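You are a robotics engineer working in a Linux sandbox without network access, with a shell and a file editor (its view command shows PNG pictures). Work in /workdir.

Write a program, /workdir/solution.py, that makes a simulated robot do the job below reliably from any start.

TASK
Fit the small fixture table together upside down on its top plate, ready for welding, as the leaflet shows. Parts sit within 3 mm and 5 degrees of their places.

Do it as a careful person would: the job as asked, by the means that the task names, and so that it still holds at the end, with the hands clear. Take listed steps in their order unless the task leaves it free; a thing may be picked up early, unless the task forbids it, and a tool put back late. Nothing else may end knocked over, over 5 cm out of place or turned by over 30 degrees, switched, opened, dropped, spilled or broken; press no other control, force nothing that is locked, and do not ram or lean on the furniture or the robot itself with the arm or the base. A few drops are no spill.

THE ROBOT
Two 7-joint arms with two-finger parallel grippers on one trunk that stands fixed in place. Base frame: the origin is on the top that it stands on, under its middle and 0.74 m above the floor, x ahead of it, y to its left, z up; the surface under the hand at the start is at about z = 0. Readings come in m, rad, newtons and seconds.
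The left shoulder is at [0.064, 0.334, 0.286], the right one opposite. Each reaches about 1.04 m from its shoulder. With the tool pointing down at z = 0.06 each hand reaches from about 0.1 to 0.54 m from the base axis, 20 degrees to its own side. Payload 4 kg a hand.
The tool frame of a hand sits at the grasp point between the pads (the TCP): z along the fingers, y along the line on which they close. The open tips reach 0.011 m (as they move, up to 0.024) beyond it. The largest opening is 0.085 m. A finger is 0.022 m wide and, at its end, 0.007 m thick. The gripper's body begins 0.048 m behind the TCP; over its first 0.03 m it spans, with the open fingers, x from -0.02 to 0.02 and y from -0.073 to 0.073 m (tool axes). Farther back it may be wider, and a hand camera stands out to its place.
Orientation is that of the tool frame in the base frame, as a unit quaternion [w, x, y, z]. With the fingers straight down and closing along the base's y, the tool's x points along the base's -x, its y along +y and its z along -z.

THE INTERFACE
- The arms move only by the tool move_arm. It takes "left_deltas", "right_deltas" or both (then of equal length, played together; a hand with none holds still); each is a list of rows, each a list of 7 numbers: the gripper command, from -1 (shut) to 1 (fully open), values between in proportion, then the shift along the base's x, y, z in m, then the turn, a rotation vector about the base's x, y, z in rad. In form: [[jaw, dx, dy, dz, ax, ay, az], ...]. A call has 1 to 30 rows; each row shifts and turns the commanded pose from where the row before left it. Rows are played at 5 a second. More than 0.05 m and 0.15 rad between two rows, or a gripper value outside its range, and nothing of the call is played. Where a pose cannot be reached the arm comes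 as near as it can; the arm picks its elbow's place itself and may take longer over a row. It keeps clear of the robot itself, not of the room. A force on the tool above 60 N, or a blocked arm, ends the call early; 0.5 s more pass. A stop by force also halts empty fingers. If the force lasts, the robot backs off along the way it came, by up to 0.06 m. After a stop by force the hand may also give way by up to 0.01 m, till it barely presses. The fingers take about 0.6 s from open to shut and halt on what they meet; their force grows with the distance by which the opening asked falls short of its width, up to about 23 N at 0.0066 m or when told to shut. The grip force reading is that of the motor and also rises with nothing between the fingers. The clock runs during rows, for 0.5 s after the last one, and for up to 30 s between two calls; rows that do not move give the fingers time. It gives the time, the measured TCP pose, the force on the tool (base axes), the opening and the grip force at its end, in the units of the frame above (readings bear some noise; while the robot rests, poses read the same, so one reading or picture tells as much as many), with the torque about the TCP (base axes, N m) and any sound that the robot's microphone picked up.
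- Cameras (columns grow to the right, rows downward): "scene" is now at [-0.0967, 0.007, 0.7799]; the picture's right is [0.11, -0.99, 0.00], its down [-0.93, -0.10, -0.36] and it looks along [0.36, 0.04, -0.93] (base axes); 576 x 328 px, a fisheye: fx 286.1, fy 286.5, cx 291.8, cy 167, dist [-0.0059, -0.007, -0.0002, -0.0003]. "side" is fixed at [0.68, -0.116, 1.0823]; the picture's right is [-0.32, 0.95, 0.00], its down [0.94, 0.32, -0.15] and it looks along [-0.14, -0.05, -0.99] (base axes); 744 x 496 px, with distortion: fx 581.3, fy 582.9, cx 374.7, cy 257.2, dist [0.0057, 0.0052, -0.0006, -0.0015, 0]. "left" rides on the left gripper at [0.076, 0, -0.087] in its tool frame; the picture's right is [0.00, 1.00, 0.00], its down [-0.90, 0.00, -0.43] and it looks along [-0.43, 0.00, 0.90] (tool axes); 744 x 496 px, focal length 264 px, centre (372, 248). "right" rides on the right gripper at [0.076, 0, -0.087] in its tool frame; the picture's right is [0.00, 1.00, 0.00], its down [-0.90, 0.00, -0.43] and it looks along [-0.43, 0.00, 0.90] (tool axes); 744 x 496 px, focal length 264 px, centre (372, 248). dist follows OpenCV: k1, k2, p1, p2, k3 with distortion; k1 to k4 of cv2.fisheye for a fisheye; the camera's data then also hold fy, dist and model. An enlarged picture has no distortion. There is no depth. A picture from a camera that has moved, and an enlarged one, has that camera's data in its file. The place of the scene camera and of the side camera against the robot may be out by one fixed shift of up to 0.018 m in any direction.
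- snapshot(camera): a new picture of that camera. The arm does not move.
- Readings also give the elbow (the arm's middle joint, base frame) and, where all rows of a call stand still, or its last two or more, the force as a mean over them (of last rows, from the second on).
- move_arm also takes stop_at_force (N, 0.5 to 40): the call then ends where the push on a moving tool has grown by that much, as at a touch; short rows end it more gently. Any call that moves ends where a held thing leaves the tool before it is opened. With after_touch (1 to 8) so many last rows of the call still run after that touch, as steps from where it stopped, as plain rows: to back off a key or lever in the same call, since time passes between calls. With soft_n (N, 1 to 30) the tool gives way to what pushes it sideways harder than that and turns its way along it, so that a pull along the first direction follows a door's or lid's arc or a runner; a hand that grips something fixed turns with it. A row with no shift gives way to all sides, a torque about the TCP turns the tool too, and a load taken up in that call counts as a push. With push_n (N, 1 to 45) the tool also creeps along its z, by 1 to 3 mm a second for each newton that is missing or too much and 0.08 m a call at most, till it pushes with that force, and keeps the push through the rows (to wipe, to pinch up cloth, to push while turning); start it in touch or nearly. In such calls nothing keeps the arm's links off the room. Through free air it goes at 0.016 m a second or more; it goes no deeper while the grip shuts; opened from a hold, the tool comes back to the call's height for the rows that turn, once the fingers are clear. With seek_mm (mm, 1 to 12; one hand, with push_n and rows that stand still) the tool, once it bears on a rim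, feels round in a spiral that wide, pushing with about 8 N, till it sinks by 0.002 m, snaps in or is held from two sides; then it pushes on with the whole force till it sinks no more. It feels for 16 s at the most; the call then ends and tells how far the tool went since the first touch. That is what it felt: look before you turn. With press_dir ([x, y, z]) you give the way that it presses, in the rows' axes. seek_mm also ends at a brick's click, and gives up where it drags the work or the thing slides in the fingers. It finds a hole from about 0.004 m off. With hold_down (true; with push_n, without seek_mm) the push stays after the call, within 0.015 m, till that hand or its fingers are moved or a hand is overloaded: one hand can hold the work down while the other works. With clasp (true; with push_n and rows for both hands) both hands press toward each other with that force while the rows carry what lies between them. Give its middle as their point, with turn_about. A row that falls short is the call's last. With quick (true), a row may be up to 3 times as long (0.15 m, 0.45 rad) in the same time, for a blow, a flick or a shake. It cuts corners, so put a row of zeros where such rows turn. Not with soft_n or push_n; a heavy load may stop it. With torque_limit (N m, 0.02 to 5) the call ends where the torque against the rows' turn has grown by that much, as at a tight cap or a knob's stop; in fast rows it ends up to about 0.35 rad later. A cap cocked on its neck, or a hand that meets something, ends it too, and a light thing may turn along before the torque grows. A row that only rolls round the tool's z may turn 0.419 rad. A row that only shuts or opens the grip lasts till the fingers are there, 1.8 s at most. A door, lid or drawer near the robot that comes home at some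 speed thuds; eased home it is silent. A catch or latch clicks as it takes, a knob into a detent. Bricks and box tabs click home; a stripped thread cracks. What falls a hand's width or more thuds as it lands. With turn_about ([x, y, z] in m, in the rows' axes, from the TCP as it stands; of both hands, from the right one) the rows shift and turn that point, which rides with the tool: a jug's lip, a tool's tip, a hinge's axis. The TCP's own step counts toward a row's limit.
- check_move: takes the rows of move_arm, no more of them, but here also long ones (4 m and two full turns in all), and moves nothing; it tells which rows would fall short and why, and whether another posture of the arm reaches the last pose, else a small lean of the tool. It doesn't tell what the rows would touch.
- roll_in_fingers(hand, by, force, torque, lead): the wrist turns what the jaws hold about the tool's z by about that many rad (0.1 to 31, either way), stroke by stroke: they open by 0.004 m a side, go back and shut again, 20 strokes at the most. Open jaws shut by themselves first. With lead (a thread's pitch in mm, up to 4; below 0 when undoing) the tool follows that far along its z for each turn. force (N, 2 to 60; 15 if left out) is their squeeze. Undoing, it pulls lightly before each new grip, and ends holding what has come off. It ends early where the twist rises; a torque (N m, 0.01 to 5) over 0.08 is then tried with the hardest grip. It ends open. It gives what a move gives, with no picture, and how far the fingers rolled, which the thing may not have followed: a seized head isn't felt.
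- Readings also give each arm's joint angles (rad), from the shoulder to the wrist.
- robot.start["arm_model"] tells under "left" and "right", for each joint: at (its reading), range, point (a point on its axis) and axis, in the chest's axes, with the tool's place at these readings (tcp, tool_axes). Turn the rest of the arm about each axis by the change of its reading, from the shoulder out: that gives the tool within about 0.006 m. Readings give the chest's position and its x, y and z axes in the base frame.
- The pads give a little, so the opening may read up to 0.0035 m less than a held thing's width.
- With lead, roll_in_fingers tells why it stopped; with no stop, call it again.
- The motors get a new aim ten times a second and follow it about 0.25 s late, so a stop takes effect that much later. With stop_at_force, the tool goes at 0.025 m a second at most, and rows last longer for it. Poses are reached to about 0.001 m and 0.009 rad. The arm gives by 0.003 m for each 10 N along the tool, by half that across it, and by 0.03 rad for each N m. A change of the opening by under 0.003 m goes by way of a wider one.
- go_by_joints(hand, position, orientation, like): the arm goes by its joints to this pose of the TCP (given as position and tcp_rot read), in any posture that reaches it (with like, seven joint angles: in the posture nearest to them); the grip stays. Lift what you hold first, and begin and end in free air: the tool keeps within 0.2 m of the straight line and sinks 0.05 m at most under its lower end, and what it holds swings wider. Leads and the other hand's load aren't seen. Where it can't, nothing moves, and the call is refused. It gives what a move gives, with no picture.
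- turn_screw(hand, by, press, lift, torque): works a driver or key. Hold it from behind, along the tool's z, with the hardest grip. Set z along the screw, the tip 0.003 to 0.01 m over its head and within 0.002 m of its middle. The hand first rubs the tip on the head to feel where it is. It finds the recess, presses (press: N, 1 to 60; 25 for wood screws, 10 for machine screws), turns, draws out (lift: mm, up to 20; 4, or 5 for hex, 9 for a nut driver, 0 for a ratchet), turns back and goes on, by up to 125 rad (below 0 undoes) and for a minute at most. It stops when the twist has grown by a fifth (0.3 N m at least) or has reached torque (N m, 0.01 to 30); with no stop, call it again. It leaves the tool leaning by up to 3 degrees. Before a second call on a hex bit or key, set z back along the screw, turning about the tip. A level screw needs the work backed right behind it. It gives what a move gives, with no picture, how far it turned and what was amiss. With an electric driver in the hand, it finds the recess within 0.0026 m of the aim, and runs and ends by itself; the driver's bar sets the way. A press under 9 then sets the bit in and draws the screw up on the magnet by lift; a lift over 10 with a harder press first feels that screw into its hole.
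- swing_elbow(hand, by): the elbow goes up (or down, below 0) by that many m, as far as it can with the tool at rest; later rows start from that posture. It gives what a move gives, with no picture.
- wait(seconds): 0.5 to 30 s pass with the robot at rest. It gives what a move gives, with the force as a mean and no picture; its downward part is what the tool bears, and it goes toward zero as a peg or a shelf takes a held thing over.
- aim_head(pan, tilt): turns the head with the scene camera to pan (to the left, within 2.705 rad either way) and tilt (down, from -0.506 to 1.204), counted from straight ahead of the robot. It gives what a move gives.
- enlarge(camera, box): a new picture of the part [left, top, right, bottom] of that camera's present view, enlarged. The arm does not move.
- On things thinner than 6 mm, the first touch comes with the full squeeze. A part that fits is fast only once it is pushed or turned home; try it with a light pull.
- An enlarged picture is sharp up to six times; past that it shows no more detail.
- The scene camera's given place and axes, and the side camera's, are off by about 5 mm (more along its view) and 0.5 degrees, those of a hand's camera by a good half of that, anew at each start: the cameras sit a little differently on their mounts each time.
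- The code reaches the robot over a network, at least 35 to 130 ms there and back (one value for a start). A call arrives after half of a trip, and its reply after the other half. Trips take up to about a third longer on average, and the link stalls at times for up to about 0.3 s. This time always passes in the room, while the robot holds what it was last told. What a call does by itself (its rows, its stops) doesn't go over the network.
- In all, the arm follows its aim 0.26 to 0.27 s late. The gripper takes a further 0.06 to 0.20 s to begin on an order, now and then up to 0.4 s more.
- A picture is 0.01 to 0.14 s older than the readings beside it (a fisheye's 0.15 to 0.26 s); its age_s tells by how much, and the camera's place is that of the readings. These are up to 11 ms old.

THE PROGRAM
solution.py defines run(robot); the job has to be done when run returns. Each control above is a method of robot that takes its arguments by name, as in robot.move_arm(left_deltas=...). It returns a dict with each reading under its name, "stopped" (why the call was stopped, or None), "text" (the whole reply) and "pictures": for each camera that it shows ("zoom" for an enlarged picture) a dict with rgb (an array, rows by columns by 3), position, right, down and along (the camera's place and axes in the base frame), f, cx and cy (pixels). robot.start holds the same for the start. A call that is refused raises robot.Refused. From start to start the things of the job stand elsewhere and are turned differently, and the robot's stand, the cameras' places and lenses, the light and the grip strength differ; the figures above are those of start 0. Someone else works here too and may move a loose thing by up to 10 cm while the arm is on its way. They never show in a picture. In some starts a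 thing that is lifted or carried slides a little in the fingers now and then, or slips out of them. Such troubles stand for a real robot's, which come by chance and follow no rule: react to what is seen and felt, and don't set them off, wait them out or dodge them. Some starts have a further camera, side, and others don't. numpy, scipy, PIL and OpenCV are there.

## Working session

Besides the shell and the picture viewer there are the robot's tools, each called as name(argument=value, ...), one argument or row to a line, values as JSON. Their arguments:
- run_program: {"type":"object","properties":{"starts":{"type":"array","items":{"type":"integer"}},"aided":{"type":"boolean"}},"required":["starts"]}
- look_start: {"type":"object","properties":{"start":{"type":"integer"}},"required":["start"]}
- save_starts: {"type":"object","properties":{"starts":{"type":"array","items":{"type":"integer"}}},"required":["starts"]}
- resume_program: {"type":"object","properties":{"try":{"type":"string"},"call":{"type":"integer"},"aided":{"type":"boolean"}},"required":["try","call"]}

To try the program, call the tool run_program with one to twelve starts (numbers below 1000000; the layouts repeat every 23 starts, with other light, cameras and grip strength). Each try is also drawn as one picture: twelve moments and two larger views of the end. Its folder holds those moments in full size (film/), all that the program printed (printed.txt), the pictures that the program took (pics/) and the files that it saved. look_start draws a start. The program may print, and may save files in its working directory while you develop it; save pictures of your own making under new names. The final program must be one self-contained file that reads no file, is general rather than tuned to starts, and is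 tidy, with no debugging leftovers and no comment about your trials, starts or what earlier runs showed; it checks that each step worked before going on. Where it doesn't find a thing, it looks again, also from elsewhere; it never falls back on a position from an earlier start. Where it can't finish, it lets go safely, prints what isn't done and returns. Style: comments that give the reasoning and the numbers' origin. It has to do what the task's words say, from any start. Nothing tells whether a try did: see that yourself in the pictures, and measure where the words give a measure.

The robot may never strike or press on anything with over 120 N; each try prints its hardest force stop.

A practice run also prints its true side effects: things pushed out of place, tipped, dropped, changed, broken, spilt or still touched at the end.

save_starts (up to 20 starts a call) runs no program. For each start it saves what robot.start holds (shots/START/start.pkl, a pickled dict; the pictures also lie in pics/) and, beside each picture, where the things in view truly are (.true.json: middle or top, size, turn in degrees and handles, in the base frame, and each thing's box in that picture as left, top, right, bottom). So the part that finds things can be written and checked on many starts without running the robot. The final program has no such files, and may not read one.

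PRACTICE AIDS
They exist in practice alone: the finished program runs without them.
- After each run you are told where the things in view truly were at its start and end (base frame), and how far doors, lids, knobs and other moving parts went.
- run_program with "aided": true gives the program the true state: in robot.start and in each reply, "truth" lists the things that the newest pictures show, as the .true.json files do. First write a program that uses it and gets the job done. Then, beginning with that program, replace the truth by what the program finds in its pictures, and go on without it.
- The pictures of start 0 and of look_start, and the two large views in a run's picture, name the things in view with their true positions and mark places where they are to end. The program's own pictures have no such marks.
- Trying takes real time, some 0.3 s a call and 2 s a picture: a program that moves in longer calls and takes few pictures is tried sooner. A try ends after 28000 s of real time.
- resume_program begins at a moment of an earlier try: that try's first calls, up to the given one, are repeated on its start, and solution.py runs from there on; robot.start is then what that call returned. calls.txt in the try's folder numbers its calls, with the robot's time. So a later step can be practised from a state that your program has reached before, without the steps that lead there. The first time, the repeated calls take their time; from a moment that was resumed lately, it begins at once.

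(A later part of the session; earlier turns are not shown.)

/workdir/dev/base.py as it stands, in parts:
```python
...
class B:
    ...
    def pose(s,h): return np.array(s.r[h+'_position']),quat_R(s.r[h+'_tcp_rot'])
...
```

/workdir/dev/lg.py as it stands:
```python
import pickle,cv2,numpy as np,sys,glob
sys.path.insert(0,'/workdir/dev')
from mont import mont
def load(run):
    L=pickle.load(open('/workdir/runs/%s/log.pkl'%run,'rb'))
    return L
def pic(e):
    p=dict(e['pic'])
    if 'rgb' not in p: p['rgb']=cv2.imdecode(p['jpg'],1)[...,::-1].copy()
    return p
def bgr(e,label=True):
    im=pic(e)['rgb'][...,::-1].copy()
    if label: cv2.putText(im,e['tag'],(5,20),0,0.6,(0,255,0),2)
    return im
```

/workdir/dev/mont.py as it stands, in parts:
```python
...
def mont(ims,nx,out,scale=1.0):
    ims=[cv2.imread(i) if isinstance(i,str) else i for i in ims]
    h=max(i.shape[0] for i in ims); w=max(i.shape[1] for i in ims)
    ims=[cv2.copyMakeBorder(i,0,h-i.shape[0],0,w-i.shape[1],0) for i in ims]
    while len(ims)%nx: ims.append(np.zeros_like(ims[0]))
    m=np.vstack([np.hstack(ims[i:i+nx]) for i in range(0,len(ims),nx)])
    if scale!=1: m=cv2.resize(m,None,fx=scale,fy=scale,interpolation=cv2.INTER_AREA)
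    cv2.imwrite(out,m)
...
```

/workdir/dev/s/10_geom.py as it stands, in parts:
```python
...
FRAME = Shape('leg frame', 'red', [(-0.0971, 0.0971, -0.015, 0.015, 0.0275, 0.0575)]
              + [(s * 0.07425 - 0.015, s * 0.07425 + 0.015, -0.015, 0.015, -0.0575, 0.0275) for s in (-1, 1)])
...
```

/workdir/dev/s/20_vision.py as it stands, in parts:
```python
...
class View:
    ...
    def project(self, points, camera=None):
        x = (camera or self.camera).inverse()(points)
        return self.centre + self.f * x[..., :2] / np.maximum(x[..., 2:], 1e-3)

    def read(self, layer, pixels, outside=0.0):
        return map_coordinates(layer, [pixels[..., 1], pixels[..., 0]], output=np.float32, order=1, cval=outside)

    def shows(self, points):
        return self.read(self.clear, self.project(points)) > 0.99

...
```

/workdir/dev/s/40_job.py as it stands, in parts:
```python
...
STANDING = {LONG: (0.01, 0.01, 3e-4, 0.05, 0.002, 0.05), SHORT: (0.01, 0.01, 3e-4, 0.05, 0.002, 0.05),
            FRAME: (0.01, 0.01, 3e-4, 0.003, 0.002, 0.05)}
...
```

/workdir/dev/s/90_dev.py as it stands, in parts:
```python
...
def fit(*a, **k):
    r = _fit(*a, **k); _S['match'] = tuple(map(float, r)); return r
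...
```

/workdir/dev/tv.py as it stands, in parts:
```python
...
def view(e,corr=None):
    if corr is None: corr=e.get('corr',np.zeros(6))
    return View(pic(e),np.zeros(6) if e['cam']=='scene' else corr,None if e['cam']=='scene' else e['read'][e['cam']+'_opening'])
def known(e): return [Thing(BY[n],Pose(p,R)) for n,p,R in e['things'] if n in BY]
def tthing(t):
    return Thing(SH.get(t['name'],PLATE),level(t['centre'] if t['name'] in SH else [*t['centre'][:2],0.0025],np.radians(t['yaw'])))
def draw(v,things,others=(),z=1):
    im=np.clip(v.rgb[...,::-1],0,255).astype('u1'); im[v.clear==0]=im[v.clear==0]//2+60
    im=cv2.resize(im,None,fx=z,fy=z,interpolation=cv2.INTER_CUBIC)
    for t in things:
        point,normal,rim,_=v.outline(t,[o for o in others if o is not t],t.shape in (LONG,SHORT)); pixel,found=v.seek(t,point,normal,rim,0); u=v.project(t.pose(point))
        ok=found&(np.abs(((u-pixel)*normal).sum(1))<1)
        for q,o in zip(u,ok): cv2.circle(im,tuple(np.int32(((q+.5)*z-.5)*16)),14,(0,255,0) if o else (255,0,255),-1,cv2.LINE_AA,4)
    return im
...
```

```bash
cd /workdir; cut -c1-170 runs/016_start24/trace.txt | sed -n 150,330p | grep -v -e picture -e plan_grip -e overview -e let_go | head -120
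```

```text
 203.6 #104    < measure 1.00 short rib@(0.1718 0.1350 0.0235 y90.3 t1) vs truth [-0.  -0.2 -0.5] yaw 0.3 tilt 0.6/0 1.00 1.00
 208.0 #106      move ['stop_at_force'] pos-aim [0.9 0.  1.3] z 37.8 F [-0.6  0.4 -0.2] o 20.7  
 210.4 #108   < pick (0.5514 0.1352 0.0211 y-89.7 t0) vs truth [-0.  -0.4 -0.2] yaw -0.4 tilt 0.4/0
 210.4 #108   > seat (0.1015 0.0000 0.0185 y-90.0 t0)
 213.6 #110    < track_plate True 0.78 0.98 plate@(0.4501 0.1342 0.0026 y0.2 t0) vs truth [-0.1  0.8 -0.4] yaw 0.2 tilt 0.0/0 [0.9 0.6 7.2]
 217.0 #112      move ['stop_at_force'] pos-aim [ 1.5  1.1 -0.6] z 73.4 F [ 0.4 -0.7 -2. ] o 4.0  
 217.0 #112    > work_home (0.5516 0.1257 0.0350 y-89.8 t171) .
 220.1 #113       move ['stop_at_force'] pos-aim [-0.2  0.   2.5] z 34.5 F [ 0.3  1.9 -1.2] o 4.0 stopped in row 10 (left hand): 
 220.1 #113    < work_home True vs truth [ 0.1  0.5 -0.4] yaw 0.2 tilt 0.2/0
 220.1 #113   < seat True
 225.2 #117   < track_plate True 0.98 0.95 plate@(0.4500 0.1347 0.0026 y0.3 t0) vs truth [ 0.   0.3 -0.4] yaw 0.3 tilt 0.0/0 [ 0.8  1.  12.5]
 225.2 #117   < sits True short rib@(0.5516 0.1355 0.0209 y90.4 t1) vs truth [-0.5  0.6 -0.1] yaw 0.4 tilt 0.5/0 1.00 1.00
 225.2 #117  > fit_part short rib (-0.1370 0.0000 0.0185 y90.0 t0)
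 225.2 #117   > pick short rib@(0.1268 0.1331 0.0239 y90.3 t2) (0.3130 0.1340 0.0211 y90.3 t0)
 228.5 #119    < measure 1.00 short rib@(0.1265 0.1347 0.0239 y90.3 t0) vs truth [ 0.3 -0.5 -0.1] yaw 0.3 tilt 0.3/0 1.00 1.00
 233.2 #121      move ['stop_at_force'] pos-aim [-0.9  0.8 -0. ] z 36.9 F [ 1.   0.2 -0.4] o 21.0  
 235.6 #123   < pick (0.3130 0.1340 0.0211 y-89.7 t0) vs truth [0.5 0.3 0.3] yaw 0.0 tilt 0.0/0
 235.6 #123   > seat (-0.1370 0.0000 0.0185 y-90.0 t0)
 238.6 #125    < track_plate True 0.94 0.95 plate@(0.4501 0.1352 0.0026 y0.2 t0) vs truth [-0.1 -0.2 -0.4] yaw 0.2 tilt 0.0/0 [0.9 0.7 8.7]
 242.0 #127      move ['stop_at_force'] pos-aim [-0.7 -0.6  1.7] z 74.7 F [ 0.1  0.4 -2.1] o 4.0  
 242.0 #127    > work_home (0.3131 0.1277 0.0340 y-89.8 t168) .
 244.8 #128       move ['stop_at_force'] pos-aim [-0.2  0.1  6. ] z 37.0 F [-0.1 -0.2 -2.1] o 4.0 stopped in row 10 (left hand): 
 246.0 #129       move ['push_n'] pos-aim [-0.1 -1.1 -3.4] z 33.6 F [ 0.4 -2.5  0.6] o 4.0  
 246.0 #129    < work_home True vs truth [ 0.1  0.4 -0.4] yaw 0.1 tilt 0.2/0
 246.0 #129   < seat True
 250.6 #133   < track_plate True 1.00 0.99 plate@(0.4502 0.1349 0.0026 y0.3 t0) vs truth [-0.2  0.1 -0.4] yaw 0.3 tilt 0.0/0 [ 0.9  1.1 14.9]
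 250.6 #133   < sits True short rib@(0.3132 0.1346 0.0203 y90.3 t1) vs truth [ 0.4  0.2 -0.7] yaw 0.3 tilt 0.6/0 0.99 0.96
 250.6 #133  > fit_part short rib (0.1370 0.0000 0.0185 y90.0 t0)
 250.6 #133   > pick short rib@(0.0818 0.1330 0.0239 y90.3 t2) (0.5872 0.1356 0.0211 y90.3 t0)
 254.1 #135    < measure 1.00 short rib@(0.0820 0.1348 0.0239 y90.3 t0) vs truth [ 0.2  0.  -0.1] yaw 0.3 tilt 0.1/0 1.00 1.00
 258.4 #137      move ['stop_at_force'] pos-aim [-1.   0.7 -0.1] z 36.8 F [ 0.6  0.1 -0.1] o 20.6  
 260.9 #139   < pick (0.5872 0.1356 0.0211 y-89.7 t0) vs truth [0.4 0.2 0.5] yaw -0.4 tilt 0.2/0
 260.9 #139   > seat (0.1370 -0.0000 0.0185 y-90.0 t0)
 264.5 #141    < track_plate True 0.81 0.85 plate@(0.4500 0.1340 0.0026 y0.3 t0) vs truth [ 0.   1.  -0.4] yaw 0.3 tilt 0.0/0 [1.  0.6 8.3]
 268.1 #143      move ['stop_at_force'] pos-aim [-0.9  0.3 -0.4] z 72.4 F [ 0.   0.  -1.7] o 3.8  
 268.1 #143    > work_home (0.5870 0.1277 0.0338 y-89.7 t168) .
 270.7 #144       move ['stop_at_force'] pos-aim [-0.1 -0.3  2.6] z 33.4 F [-0.6  2.3  2.1] o 3.8  
 270.7 #144    < work_home True vs truth [ 0.3 -0.3 -0.3] yaw 0.1 tilt 0.1/0
 270.7 #144   < seat True
 276.7 #148   < track_plate True 1.00 1.00 plate@(0.4500 0.1348 0.0027 y0.3 t0) vs truth [ 0.   0.2 -0.3] yaw 0.3 tilt 0.0/0 [ 1.1  1.  16.2]
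 276.7 #148   < sits True short rib@(0.5872 0.1353 0.0202 y90.4 t1) vs truth [-0.3  0.2 -0.8] yaw 0.4 tilt 0.5/0 0.99 0.72
 276.7 #148  > fit_part leg frame (-0.1193 0.0000 0.0600 y90.0 t0)
 276.7 #148   > pick leg frame@(0.5445 0.3178 0.0575 y167.4 t0) (0.3307 0.1342 0.0627 y90.3 t0)
 279.9 #150    < measure 0.08 leg frame@(0.5451 0.3165 0.0576 y167.4 t0) vs truth [-0.2  0.4 -0.4] yaw 0.4 tilt 0.1/0 0.60 0.08
 279.9 #150    > add_standing leg frame . . 0.15
 279.9 #150   < pick None None
 279.9 #150   > search leg frame
 282.5 #152    > add_standing leg frame . . 0.30
 282.5 #152     < measure 0.94 leg frame@(0.5446 0.3180 0.0575 y167.4 t0) vs truth [ 0.6 -0.9 -0.5] yaw 0.4 tilt 0.0/0 0.95 0.94
 285.9 #154    > add_standing leg frame . . 0.30
 289.1 #156    > add_standing leg frame . . 0.30
 292.0 #158    > add_standing leg frame . . 0.30
 292.0 #158     < measure 0.86 leg frame@(0.2375 0.3109 0.0575 y165.0 t0) vs truth [-0.2 -1.2 -0.5] yaw -0.0 tilt 0.2/0 0.86 0.89
 292.0 #158   > pick leg frame@(0.5446 0.3180 0.0575 y167.4 t0) (0.3307 0.1342 0.0627 y90.3 t0)
 295.9 #160    < measure 0.50 leg frame@(0.5453 0.3165 0.0576 y167.4 t0) vs truth [-0.4  0.4 -0.4] yaw 0.4 tilt 0.0/0 0.73 0.50
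 295.9 #160    > add_standing leg frame . . 0.15
 295.9 #160     < measure 0.50 leg frame@(0.5453 0.3165 0.0576 y167.4 t0) vs truth [-0.4  0.4 -0.4] yaw 0.4 tilt 0.0/0 0.73 0.50
 295.9 #160   < pick None None
 295.9 #160   > pick leg frame@(0.2375 0.3109 0.0575 y165.0 t0) (0.3307 0.1342 0.0627 y90.3 t0)
 300.0 #162    < measure 0.92 leg frame@(0.2379 0.3120 0.0576 y164.9 t0) vs truth [-0.1 -0.1 -0.4] yaw -0.1 tilt 0.2/0 0.92 1.00
 304.8 #164      move ['stop_at_force'] pos-aim [-1.3  0.5 -0.1] z 103.0 F [-0.1 -1.6  0. ] o 51.3  
 308.6 #166   < pick (0.3307 0.1342 0.0627 y-89.7 t0) vs truth [ 0.1 -0.2 -0.3] yaw -0.2 tilt 0.1/0
 308.6 #166   > seat (-0.1193 0.0000 0.0600 y-90.0 t0)
 313.3 #168    < track_plate True 0.86 1.00 plate@(0.4503 0.1350 0.0027 y0.3 t0) vs truth [-0.3  0.  -0.3] yaw 0.3 tilt 0.0/0 [ 2.2  1.2 16.9]
 316.8 #170      move ['stop_at_force'] pos-aim [-0.5  0.2 -2.2] z 145.1 F [-0.9  0.3 -4.1] o 30.1  
 316.8 #170    > work_home (0.3310 0.1358 0.1083 y-89.7 t168) .
 319.5 #171       move ['stop_at_force'] pos-aim [-0.5 -0.8  3. ] z 108.3 F [-0.9  0.7 -4.6] o 30.1 stopped in row 9 (left hand):  
 319.5 #171    < work_home True vs truth [ 0.2  0.3 -0.3] yaw -0.0 tilt 0.1/0
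 319.5 #171   < seat True
 323.6 #175   < track_plate True 0.99 0.98 plate@(0.4501 0.1347 0.0027 y0.2 t0) vs truth [-0.1  0.3 -0.3] yaw 0.2 tilt 0.0/0 [ 1.   0.9 14.7]
 323.6 #175   < sits True leg frame@(0.3304 0.1343 0.0626 y90.0 t0) vs truth [ 0.7  0.4 -0.4] yaw 0.0 tilt 0.5/0 0.90 0.72
 323.6 #175  > fit_part leg frame (0.1193 0.0000 0.0600 y90.0 t0)
 323.6 #175   > search leg frame
 326.8 #177    > add_standing leg frame . . 0.30
 326.8 #177     < measure 0.94 leg frame@(0.5447 0.3177 0.0575 y167.4 t0) vs truth [ 0.5 -0.6 -0.5] yaw 0.4 tilt 0.0/0 0.96 0.94
 326.8 #177   > pick leg frame@(0.5447 0.3177 0.0575 y167.4 t0) (0.5693 0.1353 0.0627 y90.2 t0)
 329.7 #179    < measure 0.42 leg frame@(0.5452 0.3165 0.0576 y167.4 t0) vs truth [-0.3  0.4 -0.4] yaw 0.4 tilt 0.0/0 0.69 0.42
 329.7 #179    > add_standing leg frame . . 0.15
 329.7 #179     < measure 0.42 leg frame@(0.5452 0.3165 0.0576 y167.4 t0) vs truth [-0.3  0.4 -0.4] yaw 0.4 tilt 0.0/0 0.69 0.42
 329.7 #179   < pick None None
 329.7 #179   > search leg frame
 332.7 #181    > add_standing leg frame . . 0.30
 332.7 #181     < measure 0.94 leg frame@(0.5448 0.3179 0.0575 y167.4 t0) vs truth [ 0.4 -0.9 -0.5] yaw 0.4 tilt 0.0/0 0.96 0.94
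 332.7 #181   > pick leg frame@(0.5448 0.3179 0.0575 y167.4 t0) (0.5693 0.1353 0.0627 y90.2 t0)
 335.6 #183    < measure 0.33 leg frame@(0.5452 0.3166 0.0576 y167.3 t0) vs truth [-0.3  0.3 -0.4] yaw 0.3 tilt 0.0/0 0.64 0.33
 335.6 #183    > add_standing leg frame . . 0.15
 335.6 #183   < pick None None
 335.6 #183   > search leg frame
 338.6 #185    > add_standing leg frame . . 0.30
 338.6 #185     < measure 0.94 leg frame@(0.5444 0.3180 0.0575 y167.4 t0) vs truth [ 0.9 -0.8 -0.5] yaw 0.4 tilt 0.0/0 0.98 0.94
 338.6 #185   > pick leg frame@(0.5444 0.3180 0.0575 y167.4 t0) (0.5693 0.1353 0.0627 y90.2 t0)
 341.5 #187    < measure 0.33 leg frame@(0.5451 0.3165 0.0576 y167.3 t0) vs truth [-0.2  0.4 -0.4] yaw 0.3 tilt 0.0/0 0.82 0.33
 341.5 #187    > add_standing leg frame . . 0.15
 341.5 #187   < pick None None
 341.5 #187   > search leg frame
 344.4 #189    > add_standing leg frame . . 0.30
 344.4 #189     < measure 0.86 leg frame@(0.5445 0.3177 0.0575 y167.4 t0) vs truth [ 0.6 -0.6 -0.5] yaw 0.4 tilt 0.0/0 0.98 0.86
 344.4 #189   > pick leg frame@(0.5445 0.3177 0.0575 y167.4 t0) (0.5693 0.1353 0.0627 y90.2 t0)
 346.7 #191    < measure 0.50 leg frame@(0.5452 0.3165 0.0576 y167.4 t0) vs truth [-0.3  0.4 -0.4] yaw 0.4 tilt 0.0/0 0.65 0.50
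 346.7 #191    > add_standing leg frame . . 0.15
 346.7 #191     < measure 0.50 leg frame@(0.5451 0.3165 0.0576 y167.4 t0) vs truth [-0.2  0.4 -0.4] yaw 0.4 tilt 0.0/0 0.65 0.50
 346.7 #191   < pick None None
 346.7 #191   > search leg frame
 348.9 #193    > add_standing leg frame . . 0.30
 348.9 #193     < measure 0.89 leg frame@(0.5443 0.3179 0.0574 y167.4 t0) vs truth [ 0.9 -0.7 -0.6] yaw 0.4 tilt 0.0/0 0.93 0.89
 348.9 #193   > pick leg frame@(0.5443 0.3179 0.0574 y167.4 t0) (0.5693 0.1353 0.0627 y90.2 t0)
 351.9 #195    < measure 0.33 leg frame@(0.5454 0.3167 0.0575 y167.4 t0) vs truth [-0.5  0.2 -0.5] yaw 0.4 tilt 0.0/0 0.64 0.33
 351.9 #195    > add_standing leg frame . . 0.15
 351.9 #195   < pick None None
 351.9 #195   > search leg frame
 354.9 #197    > add_standing leg frame . . 0.30
 354.9 #197     < measure 0.94 leg frame@(0.5445 0.3178 0.0575 y167.4 t0) vs truth [ 0.7 -0.6 -0.5] yaw 0.4 tilt 0.0/0 0.95 0.94
 354.9 #197   > pick leg frame@(0.5445 0.3178 0.0575 y167.4 t0) (0.5693 0.1353 0.0627 y90.2 t0)
 357.8 #199    < measure 0.50 leg frame@(0.5452 0.3163 0.0575 y167.4 t0) vs truth [-0.4  0.6 -0.5] yaw 0.4 tilt 0.0/0 0.64 0.50
 357.8 #199    > add_standing leg frame . . 0.15
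 357.8 #199     < measure 0.50 leg frame@(0.5452 0.3163 0.0576 y167.4 t0) vs truth [-0.4  0.6 -0.4] yaw 0.4 tilt 0.0/0 0.64 0.50
 357.8 #199   < pick None None
 357.8 #199   > search leg frame
 360.0 #201    > add_standing leg frame . . 0.30
 360.0 #201     < measure 0.93 leg frame@(0.5446 0.3176 0.0575 y167.3 t0) vs truth [ 0.5 -0.5 -0.5] yaw 0.3 tilt 0.0/0 0.93 0.94
```

```bash
cd /workdir; cat > /tmp/t1.py <<'E'
exec(open('/workdir/dev/tv.py').read())
L=load('016_start24')
ims=[]
for e in L:
    if e['n'] in (150,160,162):
        v=view(e); K=known(e)
        fr=min([t for t in K if t.shape is FRAME],key=lambda t:np.linalg.norm(v.project(t.pose.p)-v.centre))
        m=fit(fr,[v],[k for k in K if k is not fr],STANDING[FRAME],0.006);m=fit(fr,[v],[k for k in K if k is not fr],STANDING[FRAME],0.003)
        print(m)
        im=draw(v,[fr],K,z=2); c=np.int32(v.project(fr.pose.p)*2)
        ims.append(im[max(0,c[1]-250):c[1]+250,c[0]-200:c[0]+200])
mont(ims,3,'/tmp/a.png')
E
python /tmp/t1.py
```

```text
(np.float64(0.6666666666666666), np.float64(0.08333333333333333))
(np.float64(0.6923076923076923), np.float64(0.5))
(np.float64(0.9487179487179487), np.float64(1.0))
```

View /tmp/a.png

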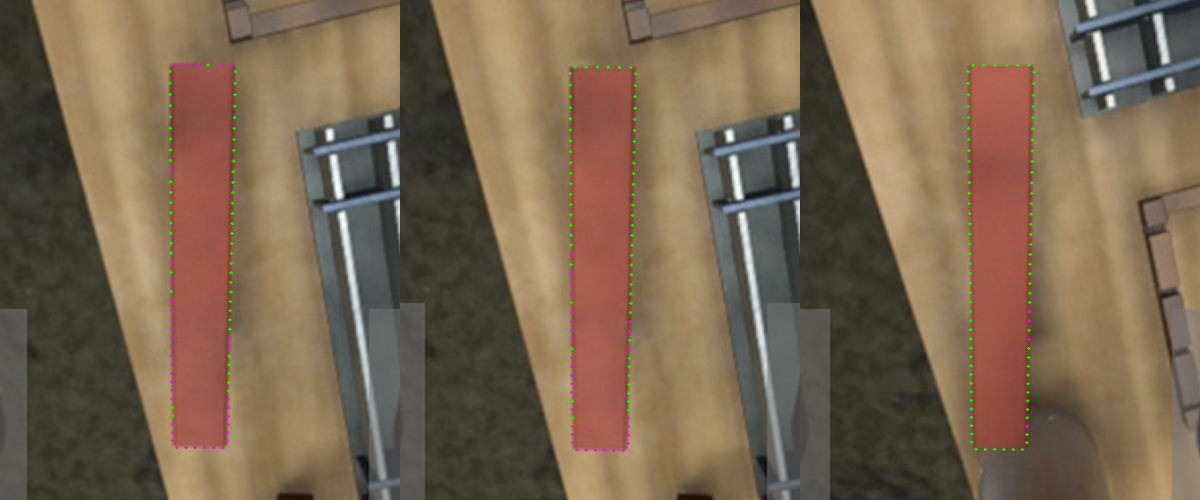

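```bash
cd /workdir; cat > /tmp/t2.py <<'E'
exec(open('/workdir/dev/tv.py').read())
import os
rng=np.random.default_rng(0)
for run in sorted(os.listdir('runs')):
    if not run.startswith(('013','016')): continue
    L=load(run); F=[];W=[]
    for e in L[::2]:
        if e['cam']=='scene' or not e.get('truth'): continue
        try: v=view(e)
        except Exception as x: continue
        r,g,b=np.log(cv2.GaussianBlur(v.rgb,(0,0),0.6)).transpose(2,0,1)
        for t in e['truth']:
            if t['name']=='red leg frame' and t['tilt']<2 and t['centre'][2]<0.07:
                T=tthing(t); P=T.pose(np.c_[rng.uniform(-.085,.085,60),rng.uniform(-.007,.007,60),np.full(60,.0575)])
                ok=v.shows(P); px=v.project(P[ok])
                if ok.sum()>5:
                    a=np.c_[v.read(r-g,px),v.read(g-b,px)]; F.append(a[a[:,0]>0.3])
        w=(r-b>0.3)&(r-g<0.36)&(v.clear>0)&(g>np.log(25))
        W.append(np.c_[(r-g)[w],(g-b)[w]][::200])
    if not F: continue
    F=np.vstack(F);W=np.vstack(W)
    s=lambda A:A[:,0]-0.6*A[:,1]
    print(run,'frame r-g',np.percentile(F[:,0],[1,10,50,90]),'g-b',np.percentile(F[:,1],[1,50,99]),'s',np.percentile(s(F),[1,10,50]),'| wood s',np.percentile(s(W),[50,99,99.9]))
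E
python /tmp/t2.py
```

```text
013_start0 frame r-g [0.54 0.57 0.61 0.7 ] g-b [0.13 0.18 0.39] s [0.44 0.47 0.5 ] | wood s [-0.03  0.09  0.13]
013_start1 frame r-g [0.55 0.59 0.65 0.83] g-b [0.14 0.21 0.35] s [0.44 0.47 0.52] | wood s [-0.02  0.1   0.22]
013_start10 frame r-g [0.53 0.57 0.66 0.67] g-b [0.18 0.23 0.26] s [0.41 0.45 0.52] | wood s [-0.03  0.06  0.14]
013_start11 frame r-g [0.35 0.51 0.6  0.67] g-b [0.1  0.18 0.4 ] s [0.13 0.39 0.5 ] | wood s [-0.02  0.09  0.19]
013_start12 frame r-g [0.5  0.56 0.62 0.68] g-b [0.12 0.2  0.36] s [0.32 0.46 0.5 ] | wood s [-0.03  0.09  0.18]
013_start2 frame r-g [0.55 0.59 0.64 0.68] g-b [0.17 0.21 0.36] s [0.41 0.47 0.51] | wood s [-0.03  0.08  0.23]
013_start5 frame r-g [0.53 0.59 0.65 0.7 ] g-b [0.13 0.21 0.33] s [0.44 0.48 0.52] | wood s [-0.02  0.1   0.19]
013_start6 frame r-g [0.39 0.56 0.63 0.67] g-b [0.1  0.2  0.26] s [0.33 0.46 0.51] | wood s [-0.02  0.1   0.21]
013_start7 frame r-g [0.54 0.56 0.61 0.67] g-b [0.13 0.19 0.3 ] s [0.43 0.46 0.5 ] | wood s [-0.03  0.08  0.17]
013_start8 frame r-g [0.48 0.53 0.57 0.69] g-b [0.13 0.18 0.35] s [0.38 0.43 0.47] | wood s [-0.03  0.08  0.18]
013_start9 frame r-g [0.52 0.56 0.64 0.75] g-b [0.11 0.21 0.36] s [0.35 0.46 0.51] | wood s [-0.03  0.08  0.23]
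016_start24 frame r-g [0.52 0.54 0.59 0.64] g-b [0.13 0.17 0.23] s [0.43 0.45 0.49] | wood s [-0.03  0.1   0.23]
016_start28 frame r-g [0.52 0.57 0.61 0.66] g-b [0.14 0.2  0.25] s [0.42 0.46 0.5 ] | wood s [-0.03  0.09  0.24]
016_start30 frame r-g [0.52 0.55 0.61 0.67] g-b [0.13 0.2  0.27] s [0.42 0.44 0.48] | wood s [-0.02  0.1   0.24]
```

```bash
cd /workdir; cut -c1-160 runs/016_start30/trace.txt | grep -e 'move' -e work_home -e grip_anew -e track_plate -e '> seat' -e survey | sed -n 1,135p | sed 's/stopped in row.*/STOP/; s/plate@([^)]*)//; s/  */ /g'
```

```text
 0.0 #0 > survey
 35.4 #17 < survey ['lo', 'lo', 'sh', 'sh'] ['vs truth [ 8.2 1.7 -133. ] yaw 0.7 tilt 0.0/0'] [-1.4 -2.1 -5.2 1.2 0.7 -8.8]
 53.6 #21 move ['stop_at_force'] pos-aim [ 0.7 0.5 -1.3] z 35.6 F [-0.9 -0.3 -0.7] o 21.0 
 55.9 #23 > seat (0.0000 -0.0565 0.0185 y-0.0 t0)
 61.7 #25 < track_plate True 0.99 0.96 vs truth [-0.2 -0.5 -0.6] yaw 0.4 tilt 0.0/0 [0.7 0.8 7.8]
 65.0 #27 move ['stop_at_force'] pos-aim [ 0.1 0.2 -0.7] z 40.0 F [ 1.2 1.2 -2.3] o 4.0 
 65.0 #27 > work_home (0.4604 0.1889 0.0337 y45.4 t180) .
 66.3 #28 move ['stop_at_force'] pos-aim [ 0.1 -1.7 7.4] z 38.1 F [ 0.8 -1.3 -2.9] o 4.0 STOP
 67.9 #29 move ['push_n'] pos-aim [-0.5 -0.7 -2.9] z 35.2 F [ 0.7 -2.8 -2.6] o 4.0 
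 69.2 #30 move ['stop_at_force'] pos-aim [-0.4 -0.5 2.7] z 33.4 F [-0.2 -0.8 0.2] o 4.0 STOP
 69.2 #30 < work_home True vs truth [-0.5 0.2 -0.3] yaw 0.2 tilt 0.7/1
 75.4 #34 < track_plate True 0.99 0.95 vs truth [ 0.9 0.1 -0.6] yaw 0.3 tilt 0.0/0 [0.8 0.7 7.4]
 82.6 #38 move ['stop_at_force'] pos-aim [-1.5 0.1 -1. ] z 35.9 F [ 0.1 -1.4 0.2] o 21.3 
 85.0 #40 > seat (0.0000 0.0565 0.0185 y0.0 t0)
 91.0 #42 < track_plate True 0.98 0.96 vs truth [ 0.5 0.6 -0.7] yaw 0.3 tilt 0.0/0 [0.7 0.9 9.5]
 94.4 #44 move ['stop_at_force'] pos-aim [-0.5 1.7 -0.9] z 38.8 F [-0.4 -0.1 -4.2] o 4.0 
 94.4 #44 > work_home (0.3784 0.2682 0.0327 y45.3 t180) .
 95.7 #45 move ['stop_at_force'] pos-aim [-0.3 -0.5 6.2] z 35.9 F [ 0.1 0.4 -2.6] o 4.0 STOP
 96.8 #46 move ['push_n'] pos-aim [-0.1 -1.3 -2.2] z 33.7 F [-0.3 -2.7 -0.9] o 4.0 
 96.8 #46 < work_home True vs truth [-0.1 -0.7 -0.2] yaw 0.1 tilt 0.3/0
 102.6 #50 < track_plate True 1.00 0.96 vs truth [ 0.4 -0.6 -0.7] yaw 0.4 tilt 0.0/0 [0.8 0.6 7. ]
 119.0 #60 move ['stop_at_force'] pos-aim [-0.5 0.8 27.1] z 64.1 F [0.1 1. 0.4] o 20.3 STOP
 125.2 #65 move ['stop_at_force'] pos-aim [ 0.7 -0.6 21.4] z 58.4 F [-0.2 -0.6 0. ] o 20.5 STOP
 134.1 #71 move [] pos-aim [ 15.8 345.1 -79.9] z 262.1 F [ 0.2 0.7 -0.7] o 85.0 ['left hand out of reach, approached as far as the arm can: row 2 (row 2:
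 136.1 #73 move [] pos-aim [-40.3 146.8 -80.1] z 261.9 F [0.2 0.3 0.2] o 85.0 ['left hand out of reach, approached as far as the arm can: row 1 (row 1: jo
 138.6 #75 move [] pos-aim [117.3 55.9 -78. ] z 264.0 F [-0.1 0.4 -0.1] o 85.0 ['left hand out of reach, approached as far as the arm can: row 3 (row 3:
 141.8 #77 move [] pos-aim [ 41.4 124. -78.3] z 263.7 F [ 0.6 -1.5 0.2] o 85.0 
 145.7 #79 move [] pos-aim [-40.1 124. -77. ] z 265.0 F [-0.4 -0.1 -0.3] o 85.0 
 151.2 #81 move [] pos-aim [-13.9 99.6 -67.7] z 137.7 F [-0.3 0.7 -0.4] o 85.0 ['left hand out of reach, approached as far as the arm can: row 12 (row 1
 155.3 #83 move [] pos-aim [-13.5 100.2 -68.7] z 136.7 F [-0.3 0.6 -1. ] o 85.0 
 157.1 #85 move [] pos-aim [ -6.6 102.3 -59.9] z 21.8 F [7.7 3.1 7.2] o 23.9 
 158.1 #86 move ['stop_at_force'] pos-aim [ -7.6 102. -15.3] z 21.4 F [-0.5 0.9 4.2] o 21.9 STOP
 167.4 #91 move ['stop_at_force'] pos-aim [-0.3 -0.4 -0.4] z 36.3 F [ 0.4 -0.3 0.2] o 21.4 
 169.8 #93 > seat (-0.0000 -0.0920 0.0185 y0.0 t0)
 175.5 #95 < track_plate True 0.93 0.93 vs truth [-0.5 -1.2 -0.8] yaw 0.4 tilt 0.0/0 [0.7 0.8 8.7]
 179.0 #97 move ['stop_at_force'] pos-aim [-0.5 1. -0.8] z 39.5 F [ 0.4 0.7 -3. ] o 4.1 
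 179.0 #97 > work_home (0.4854 0.1626 0.0333 y45.4 t180) .
 180.3 #98 move ['stop_at_force'] pos-aim [ 0. -0.5 7.4] z 37.7 F [-0.1 0.4 -2.4] o 4.1 STOP
 181.5 #99 move ['push_n'] pos-aim [ 0.6 -0.7 -0.5] z 37.2 F [-0.1 -1.9 1.6] o 4.1 
 182.7 #100 move ['push_n'] pos-aim [ 0.3 1.1 -1. ] z 36.2 F [-1.6 2.2 0.8] o 4.1 
 183.8 #101 move ['push_n'] pos-aim [0.3 2.4 0. ] z 36.2 F [-1.7 4.7 2.2] o 4.1 
 185.0 #102 move ['push_n'] pos-aim [ 0.4 1. -0.5] z 35.7 F [-0.5 3.3 -0.1] o 4.1 
 185.0 #102 < work_home False vs truth [-0.5 0.3 0.2] yaw 0.5 tilt 0.4/1
 185.0 #102 > grip_anew (-0.0000 -0.0920 0.0185 y0.0 t0)
 187.7 #104 move ['stop_at_force'] pos-aim [ 0.3 -0.4 4.4] z 37.7 F [-0. -0.6 -3.1] o 4.1 STOP
 191.0 #107 < grip_anew None vs truth [-0.4 0.2 -0.3] yaw -0.4 tilt 0.1/0
 192.6 #109 < track_plate True 0.96 0.91 vs truth [-0.7 -0.4 -0.9] yaw 0.4 tilt 0.0/0 [0.7 0.9 9. ]
 196.0 #111 move ['stop_at_force'] pos-aim [0.6 0.6 0.3] z 40.9 F [ 0.4 1. -3.2] o 3.8 
 196.0 #111 > work_home (0.4846 0.1630 0.0336 y45.4 t180) .
 197.5 #112 move ['stop_at_force'] pos-aim [-0.2 0.1 2.2] z 32.8 F [ 0.6 0.8 -2.6] o 3.8 STOP
 197.5 #112 < work_home True vs truth [-0.4 -0.3 -1.2] yaw 0.0 tilt 0.1/0
 203.4 #116 < track_plate True 0.82 0.95 vs truth [ 0.3 -0.5 -0.8] yaw 0.5 tilt 0.0/0 [ 0.8 0.9 11.2]
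 212.7 #122 move ['stop_at_force'] pos-aim [ 0.8 0.5 -0.1] z 37.0 F [-0.1 0.1 -0.1] o 21.2 
 215.1 #124 > seat (0.0000 0.0920 0.0185 y0.0 t0)
 220.7 #126 < track_plate True 0.96 0.92 vs truth [ 0.3 0.7 -0.8] yaw 0.3 tilt 0.0/0 [ 0.7 0.9 10.5]
 224.2 #128 move ['stop_at_force'] pos-aim [-0.2 -0.1 -0.1] z 40.5 F [ 0.2 0.1 -3.7] o 3.7 
 224.2 #128 > work_home (0.3547 0.2949 0.0336 y45.3 t180) .
 225.6 #129 move ['stop_at_force'] pos-aim [ 0.2 -0.6 3.1] z 33.7 F [ 0.2 -0.6 -3.3] o 3.7 STOP
 225.6 #129 < work_home True vs truth [ 0.1 -0.2 -0.2] yaw 0.4 tilt 0.2/0
 231.5 #133 < track_plate True 0.60 0.97 vs truth [ 1.2 -0.4 -0.7] yaw 0.5 tilt 0.0/0 [ 0.8 1.2 13.2]
 238.0 #137 move ['stop_at_force'] pos-aim [-0.7 0.2 -0.7] z 36.3 F [0.1 0.7 0.3] o 21.3 
 240.2 #139 > seat (-0.1015 0.0000 0.0185 y-90.0 t0)
 243.5 #141 < track_plate True 0.94 0.81 vs truth [ 0.1 -0.2 -0.6] yaw 0.4 tilt 0.0/0 [0.9 0.8 8.8]
 246.8 #143 move ['stop_at_force'] pos-aim [0. 0.3 0.3] z 73.6 F [-0.2 0.5 -2.3] o 4.0 
 246.8 #143 > work_home (0.3484 0.1453 0.0343 y-44.6 t180) .
 249.4 #144 move ['stop_at_force'] pos-aim [-0.3 0.1 6.7] z 38.0 F [-1.6 -2. -3.3] o 4.0 STOP
 250.6 #145 move ['push_n'] pos-aim [-0.2 -1.4 -0.1] z 37.9 F [-1.2 -5.7 2.5] o 4.0 
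 251.8 #146 move ['push_n'] pos-aim [-0.2 0.1 0. ] z 37.9 F [-2.9 -3.4 0.8] o 4.0 
 252.9 #147 move ['push_n'] pos-aim [-0.3 1.4 0. ] z 37.9 F [-2.2 0.1 1.3] o 4.0 
 254.1 #148 move ['push_n'] pos-aim [-0.3 -0.1 -0.1] z 37.8 F [-2.3 -1.9 1.7] o 4.0 
 254.1 #148 < work_home False vs truth [0.2 0.3 0.3] yaw 0.1 tilt 0.1/0
 254.1 #148 > grip_anew (-0.1015 0.0000 0.0185 y-90.0 t0)
 257.4 #150 move ['stop_at_force'] pos-aim [ 0.9 -0.1 4. ] z 70.3 F [ 0.9 0.8 -2.8] o 4.0 STOP
 260.5 #153 < grip_anew None vs truth [ 1.8 0.1 -0.1] yaw 0.5 tilt 0.1/0
 261.9 #155 < track_plate True 0.96 0.79 vs truth [-0. 0.7 -0.5] yaw 0.3 tilt 0.0/0 [1. 0.8 9.4]
 265.2 #157 move ['stop_at_force'] pos-aim [-0.6 0.1 -0. ] z 73.5 F [ 0.5 0.5 -2.2] o 4.1 
 265.2 #157 > work_home (0.3476 0.1459 0.0345 y-44.7 t180) .
 267.9 #158 move ['stop_at_force'] pos-aim [-1.1 -0.3 6.4] z 37.9 F [-2.2 -0.3 -2.5] o 4.1 STOP
 269.3 #159 move ['push_n'] pos-aim [-1.2 -1.5 -0.3] z 37.6 F [-5.4 -3.5 1.4] o 4.1 
 270.4 #160 move ['push_n'] pos-aim [-1.2 -0.1 0. ] z 37.6 F [-3.3 -0.8 4. ] o 4.1 
 271.6 #161 move ['push_n'] pos-aim [-1.1 1. 0.1] z 37.7 F [-4.1 2.4 0. ] o 4.1 
 272.8 #162 move ['push_n'] pos-aim [-1.2 -0.3 0. ] z 37.7 F [-3.2 -0.2 1.5] o 4.1 
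 274.0 #163 move ['push_n'] pos-aim [-2.4 -1.7 -0.1] z 37.6 F [-5.6 -2.2 1.5] o 4.1 
 275.1 #164 move ['push_n'] pos-aim [-2.3 -0.3 0. ] z 37.6 F [-5.7 -0.7 2.3] o 4.1 
 276.3 #165 move ['push_n'] pos-aim [-2.3 1.1 0. ] z 37.6 F [-5.3 2.2 1.4] o 4.1 
 277.5 #166 move ['push_n'] pos-aim [-2.3 -0.3 0. ] z 37.6 F [-5.6 -0.7 2. ] o 4.1 
 279.1 #167 move ['push_n'] pos-aim [-0.1 -1.3 -0.2] z 37.4 F [-1.8 -1.7 2.7] o 4.1 
 280.2 #168 move ['push_n'] pos-aim [ 0.1 -0.1 -0.1] z 37.3 F [-2. 0.4 0.8] o 4.1 
 281.4 #169 move ['push_n'] pos-aim [ 0.1 0.8 -0.1] z 37.2 F [-2.7 2.9 0.3] o 4.1 
 282.6 #170 move ['push_n'] pos-aim [ 0.1 -0.4 -0.1] z 37.1 F [-1.9 -1.2 0.1] o 4.1 
 284.4 #171 move ['push_n'] pos-aim [-3.5 -1.7 0.1] z 37.2 F [-8.9 -1.9 3.2] o 4.1 
 285.5 #172 move ['push_n'] pos-aim [-3.3 -0.4 0.7] z 37.9 F [-8.6 0.1 0.4] o 4.1 
 286.7 #173 move ['push_n'] pos-aim [-3.3 1. 0. ] z 37.9 F [-8.3 3.7 1.7] o 4.1 
 287.9 #174 move ['push_n'] pos-aim [-3.2 -0.4 0. ] z 37.9 F [-7.9 0.3 2.1] o 4.1 
 290.1 #175 move ['push_n'] pos-aim [ 1. -1.5 -2. ] z 35.9 F [-0. -1.8 -2.3] o 4.1 
 291.3 #176 move ['stop_at_force'] pos-aim [ 0.9 -1.8 2.9] z 34.4 F [ 0.3 -1.3 -2.2] o 4.1 STOP
 291.3 #176 < work_home True vs truth [ 1.8 -0. -0.2] yaw 0.2 tilt 0.2/0
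 295.8 #180 < track_plate True 0.56 0.97 vs truth [ 1. -0.6 -0.5] yaw 0.4 tilt 0.0/0 [ 0.8 1.2 13.4]
 303.9 #184 move ['stop_at_force'] pos-aim [-1. 0.4 -0.3] z 36.4 F [-0.1 0.2 0.7] o 20.6 
 306.2 #186 > seat (0.1015 0.0000 0.0185 y-90.0 t0)
 309.6 #188 < track_plate True 0.87 0.74 vs truth [ 0.3 -1.1 -0.6] yaw 0.4 tilt 0.0/0 [1.1 0.8 9.5]
 313.6 #190 move ['stop_at_force'] pos-aim [0.1 1.8 0.2] z 73.2 F [-0. -0.1 -2.3] o 4.1 
 313.6 #190 > work_home (0.4916 0.2894 0.0340 y-44.6 t180) .
 316.4 #191 move ['stop_at_force'] pos-aim [-0.2 -0.5 2.6] z 33.6 F [-0.6 0.6 -2. ] o 4.1 STOP
 316.4 #191 < work_home True vs truth [-0.2 0.5 -0.4] yaw 0.3 tilt 0.1/0
 320.3 #195 < track_plate True 1.00 0.97 vs truth [-0.5 -0.2 -0.6] yaw 0.4 tilt 0.0/0 [ 0.8 1.1 13.5]
 332.0 #203 move ['stop_at_force'] pos-aim [ 0.3 1.3 -1.1] z 35.8 F [0. 0.1 0.5] o 20.6 
 334.9 #205 > seat (-0.1370 0.0000 0.0185 y-90.0 t0)
 337.9 #207 < track_plate True 0.95 0.97 vs truth [-0.1 0.3 -0.7] yaw 0.4 tilt 0.0/0 [ 1.1 0.9 10.5]
 341.1 #209 move ['stop_at_force'] pos-aim [ 0.3 -0.4 -0.8] z 72.1 F [ 0. 0. -2.4] o 3.8 
 341.1 #209 > work_home (0.3239 0.1193 0.0339 y-44.6 t180) .
 344.0 #210 move ['stop_at_force'] pos-aim [-0.3 -0. 2.9] z 33.8 F [ 0.4 0.4 -3. ] o 3.8 STOP
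 344.0 #210 < work_home True vs truth [-0.2 -0.1 -0.3] yaw 0.3 tilt 0.2/0
 348.1 #214 < track_plate True 1.00 0.98 vs truth [ 1.5 -0.1 -0.6] yaw 0.5 tilt 0.0/0 [ 1. 1.3 16.3]
 354.4 #218 move ['stop_at_force'] pos-aim [-0.9 -0.1 -0.5] z 36.4 F [-0.9 1.1 0.5] o 21.2 
 356.8 #220 > seat (0.1370 0.0000 0.0185 y-90.0 t0)
 358.8 #222 < track_plate True 0.75 0.97 vs truth [-1.1 -0.9 -0.6] yaw 0.4 tilt 0.0/0 [1.2 0.8 9.9]
 362.0 #224 move ['stop_at_force'] pos-aim [ 0.5 0. -0.6] z 71.8 F [ 0.1 0.6 -1.9] o 4.1 
 362.0 #224 > work_home (0.5152 0.3140 0.0334 y-44.6 t180) .
 364.9 #225 move ['stop_at_force'] pos-aim [0.5 0.6 2.9] z 33.3 F [ 0. 0.7 -3.3] o 4.1 STOP
 364.9 #225 < work_home True vs truth [-0.5 -0.7 -0.1] yaw 0.2 tilt 0.2/0
 369.0 #229 < track_plate True 1.00 1.00 vs truth [-0.4 -0.5 -0.6] yaw 0.4 tilt 0.0/0 [ 1.1 1.1 17.1]
 462.0 #290 move [] pos-aim [-2.3 -6.4 2.7] z 344.9 F [ 0.5 -0.8 1.4] o 85.0 
 500.9 #316 move [] pos-aim [ 1.9 -5.4 2. ] z 344.2 F [-0.3 0.8 0. ] o 85.0 
 520.2 #330 move [] pos-aim [-4.4 -5.6 -1. ] z 341.2 F [-0.2 -0. -0.4] o 85.0 
 524.4 #334 move [] pos-aim [-107.2 34. -0.9] z 341.2 F [ 0.8 -1.2 0.6] o 85.0 ['left hand out of reach, approached as far as the arm can: row 4 (ro
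 526.7 #336 move [] pos-aim [-91.9 70.2 0.5] z 342.7 F [0.2 0.1 0.2] o 85.0 
 528.9 #338 move [] pos-aim [-58.6 100.2 1.2] z 343.4 F [-0.4 0.6 0.1] o 85.0 
 531.8 #340 move [] pos-aim [67.4 93. 0.2] z 276.7 F [-0.3 -0.6 0.1] o 85.0 
 535.0 #342 move [] pos-aim [-57.8 97.8 2. ] z 344.2 F [-0.8 0.2 0.4] o 85.0 
 537.5 #344 move [] pos-aim [-11.3 114.9 2.2] z 344.4 F [-1.5 0.4 0.4] o 85.0 
 540.0 #346 move [] pos-aim [ 21.2 112.1 1.2] z 343.4 F [-0.3 1.2 -0.2] o 85.0 
 542.4 #348 move [] pos-aim [-65.1 94.2 2.4] z 344.6 F [0.6 0.4 0. ] o 85.0 
 545.3 #350 move [] pos-aim [-108.5 36.8 3.2] z 345.3 F [-0.6 -0.6 0.3] o 85.0 
 548.0 #352 move [] pos-aim [-90.8 68.4 0.8] z 343.0 F [ 0.1 0.5 -0.5] o 85.0 
```

```bash
cd /workdir; cat > /tmp/t1.py <<'E'
exec(open('/workdir/dev/tv.py').read())
L=load('016_start28')
print([(i,e['n'],e['tag']) for i,e in enumerate(L)][-8:])
ims=[bgr(L[-1])]
for r in ('013_start10','013_start7','013_start2'):
    L=load(r); print(r,[e['tag'] for e in L][-4:]); ims.append(bgr([e for e in L if e['cam']!='scene'][-1]))
mont(ims,2,'/tmp/a.png')
E
python /tmp/t1.py
```

```text
[(5, 17, 'survey/calibrate'), (6, 19, 'fit_part/pick'), (7, 30, 'fit_part/pick'), (8, 36, 'fit_part/seat'), (9, 44, 'fit_part/overview'), (10, 46, 'fit_part/pick'), (11, 52, 'fit_part/seat'), (12, 56, 'fit_part/find_again')]
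013_start10 ['gripped long rib', 'dropped', 'dropped', 'dropped']
013_start7 ['gripped long rib', 'dropped', 'dropped', 'dropped']
013_start2 ['over short rib', 'hover short rib', 'stuck', 'stuck']
```

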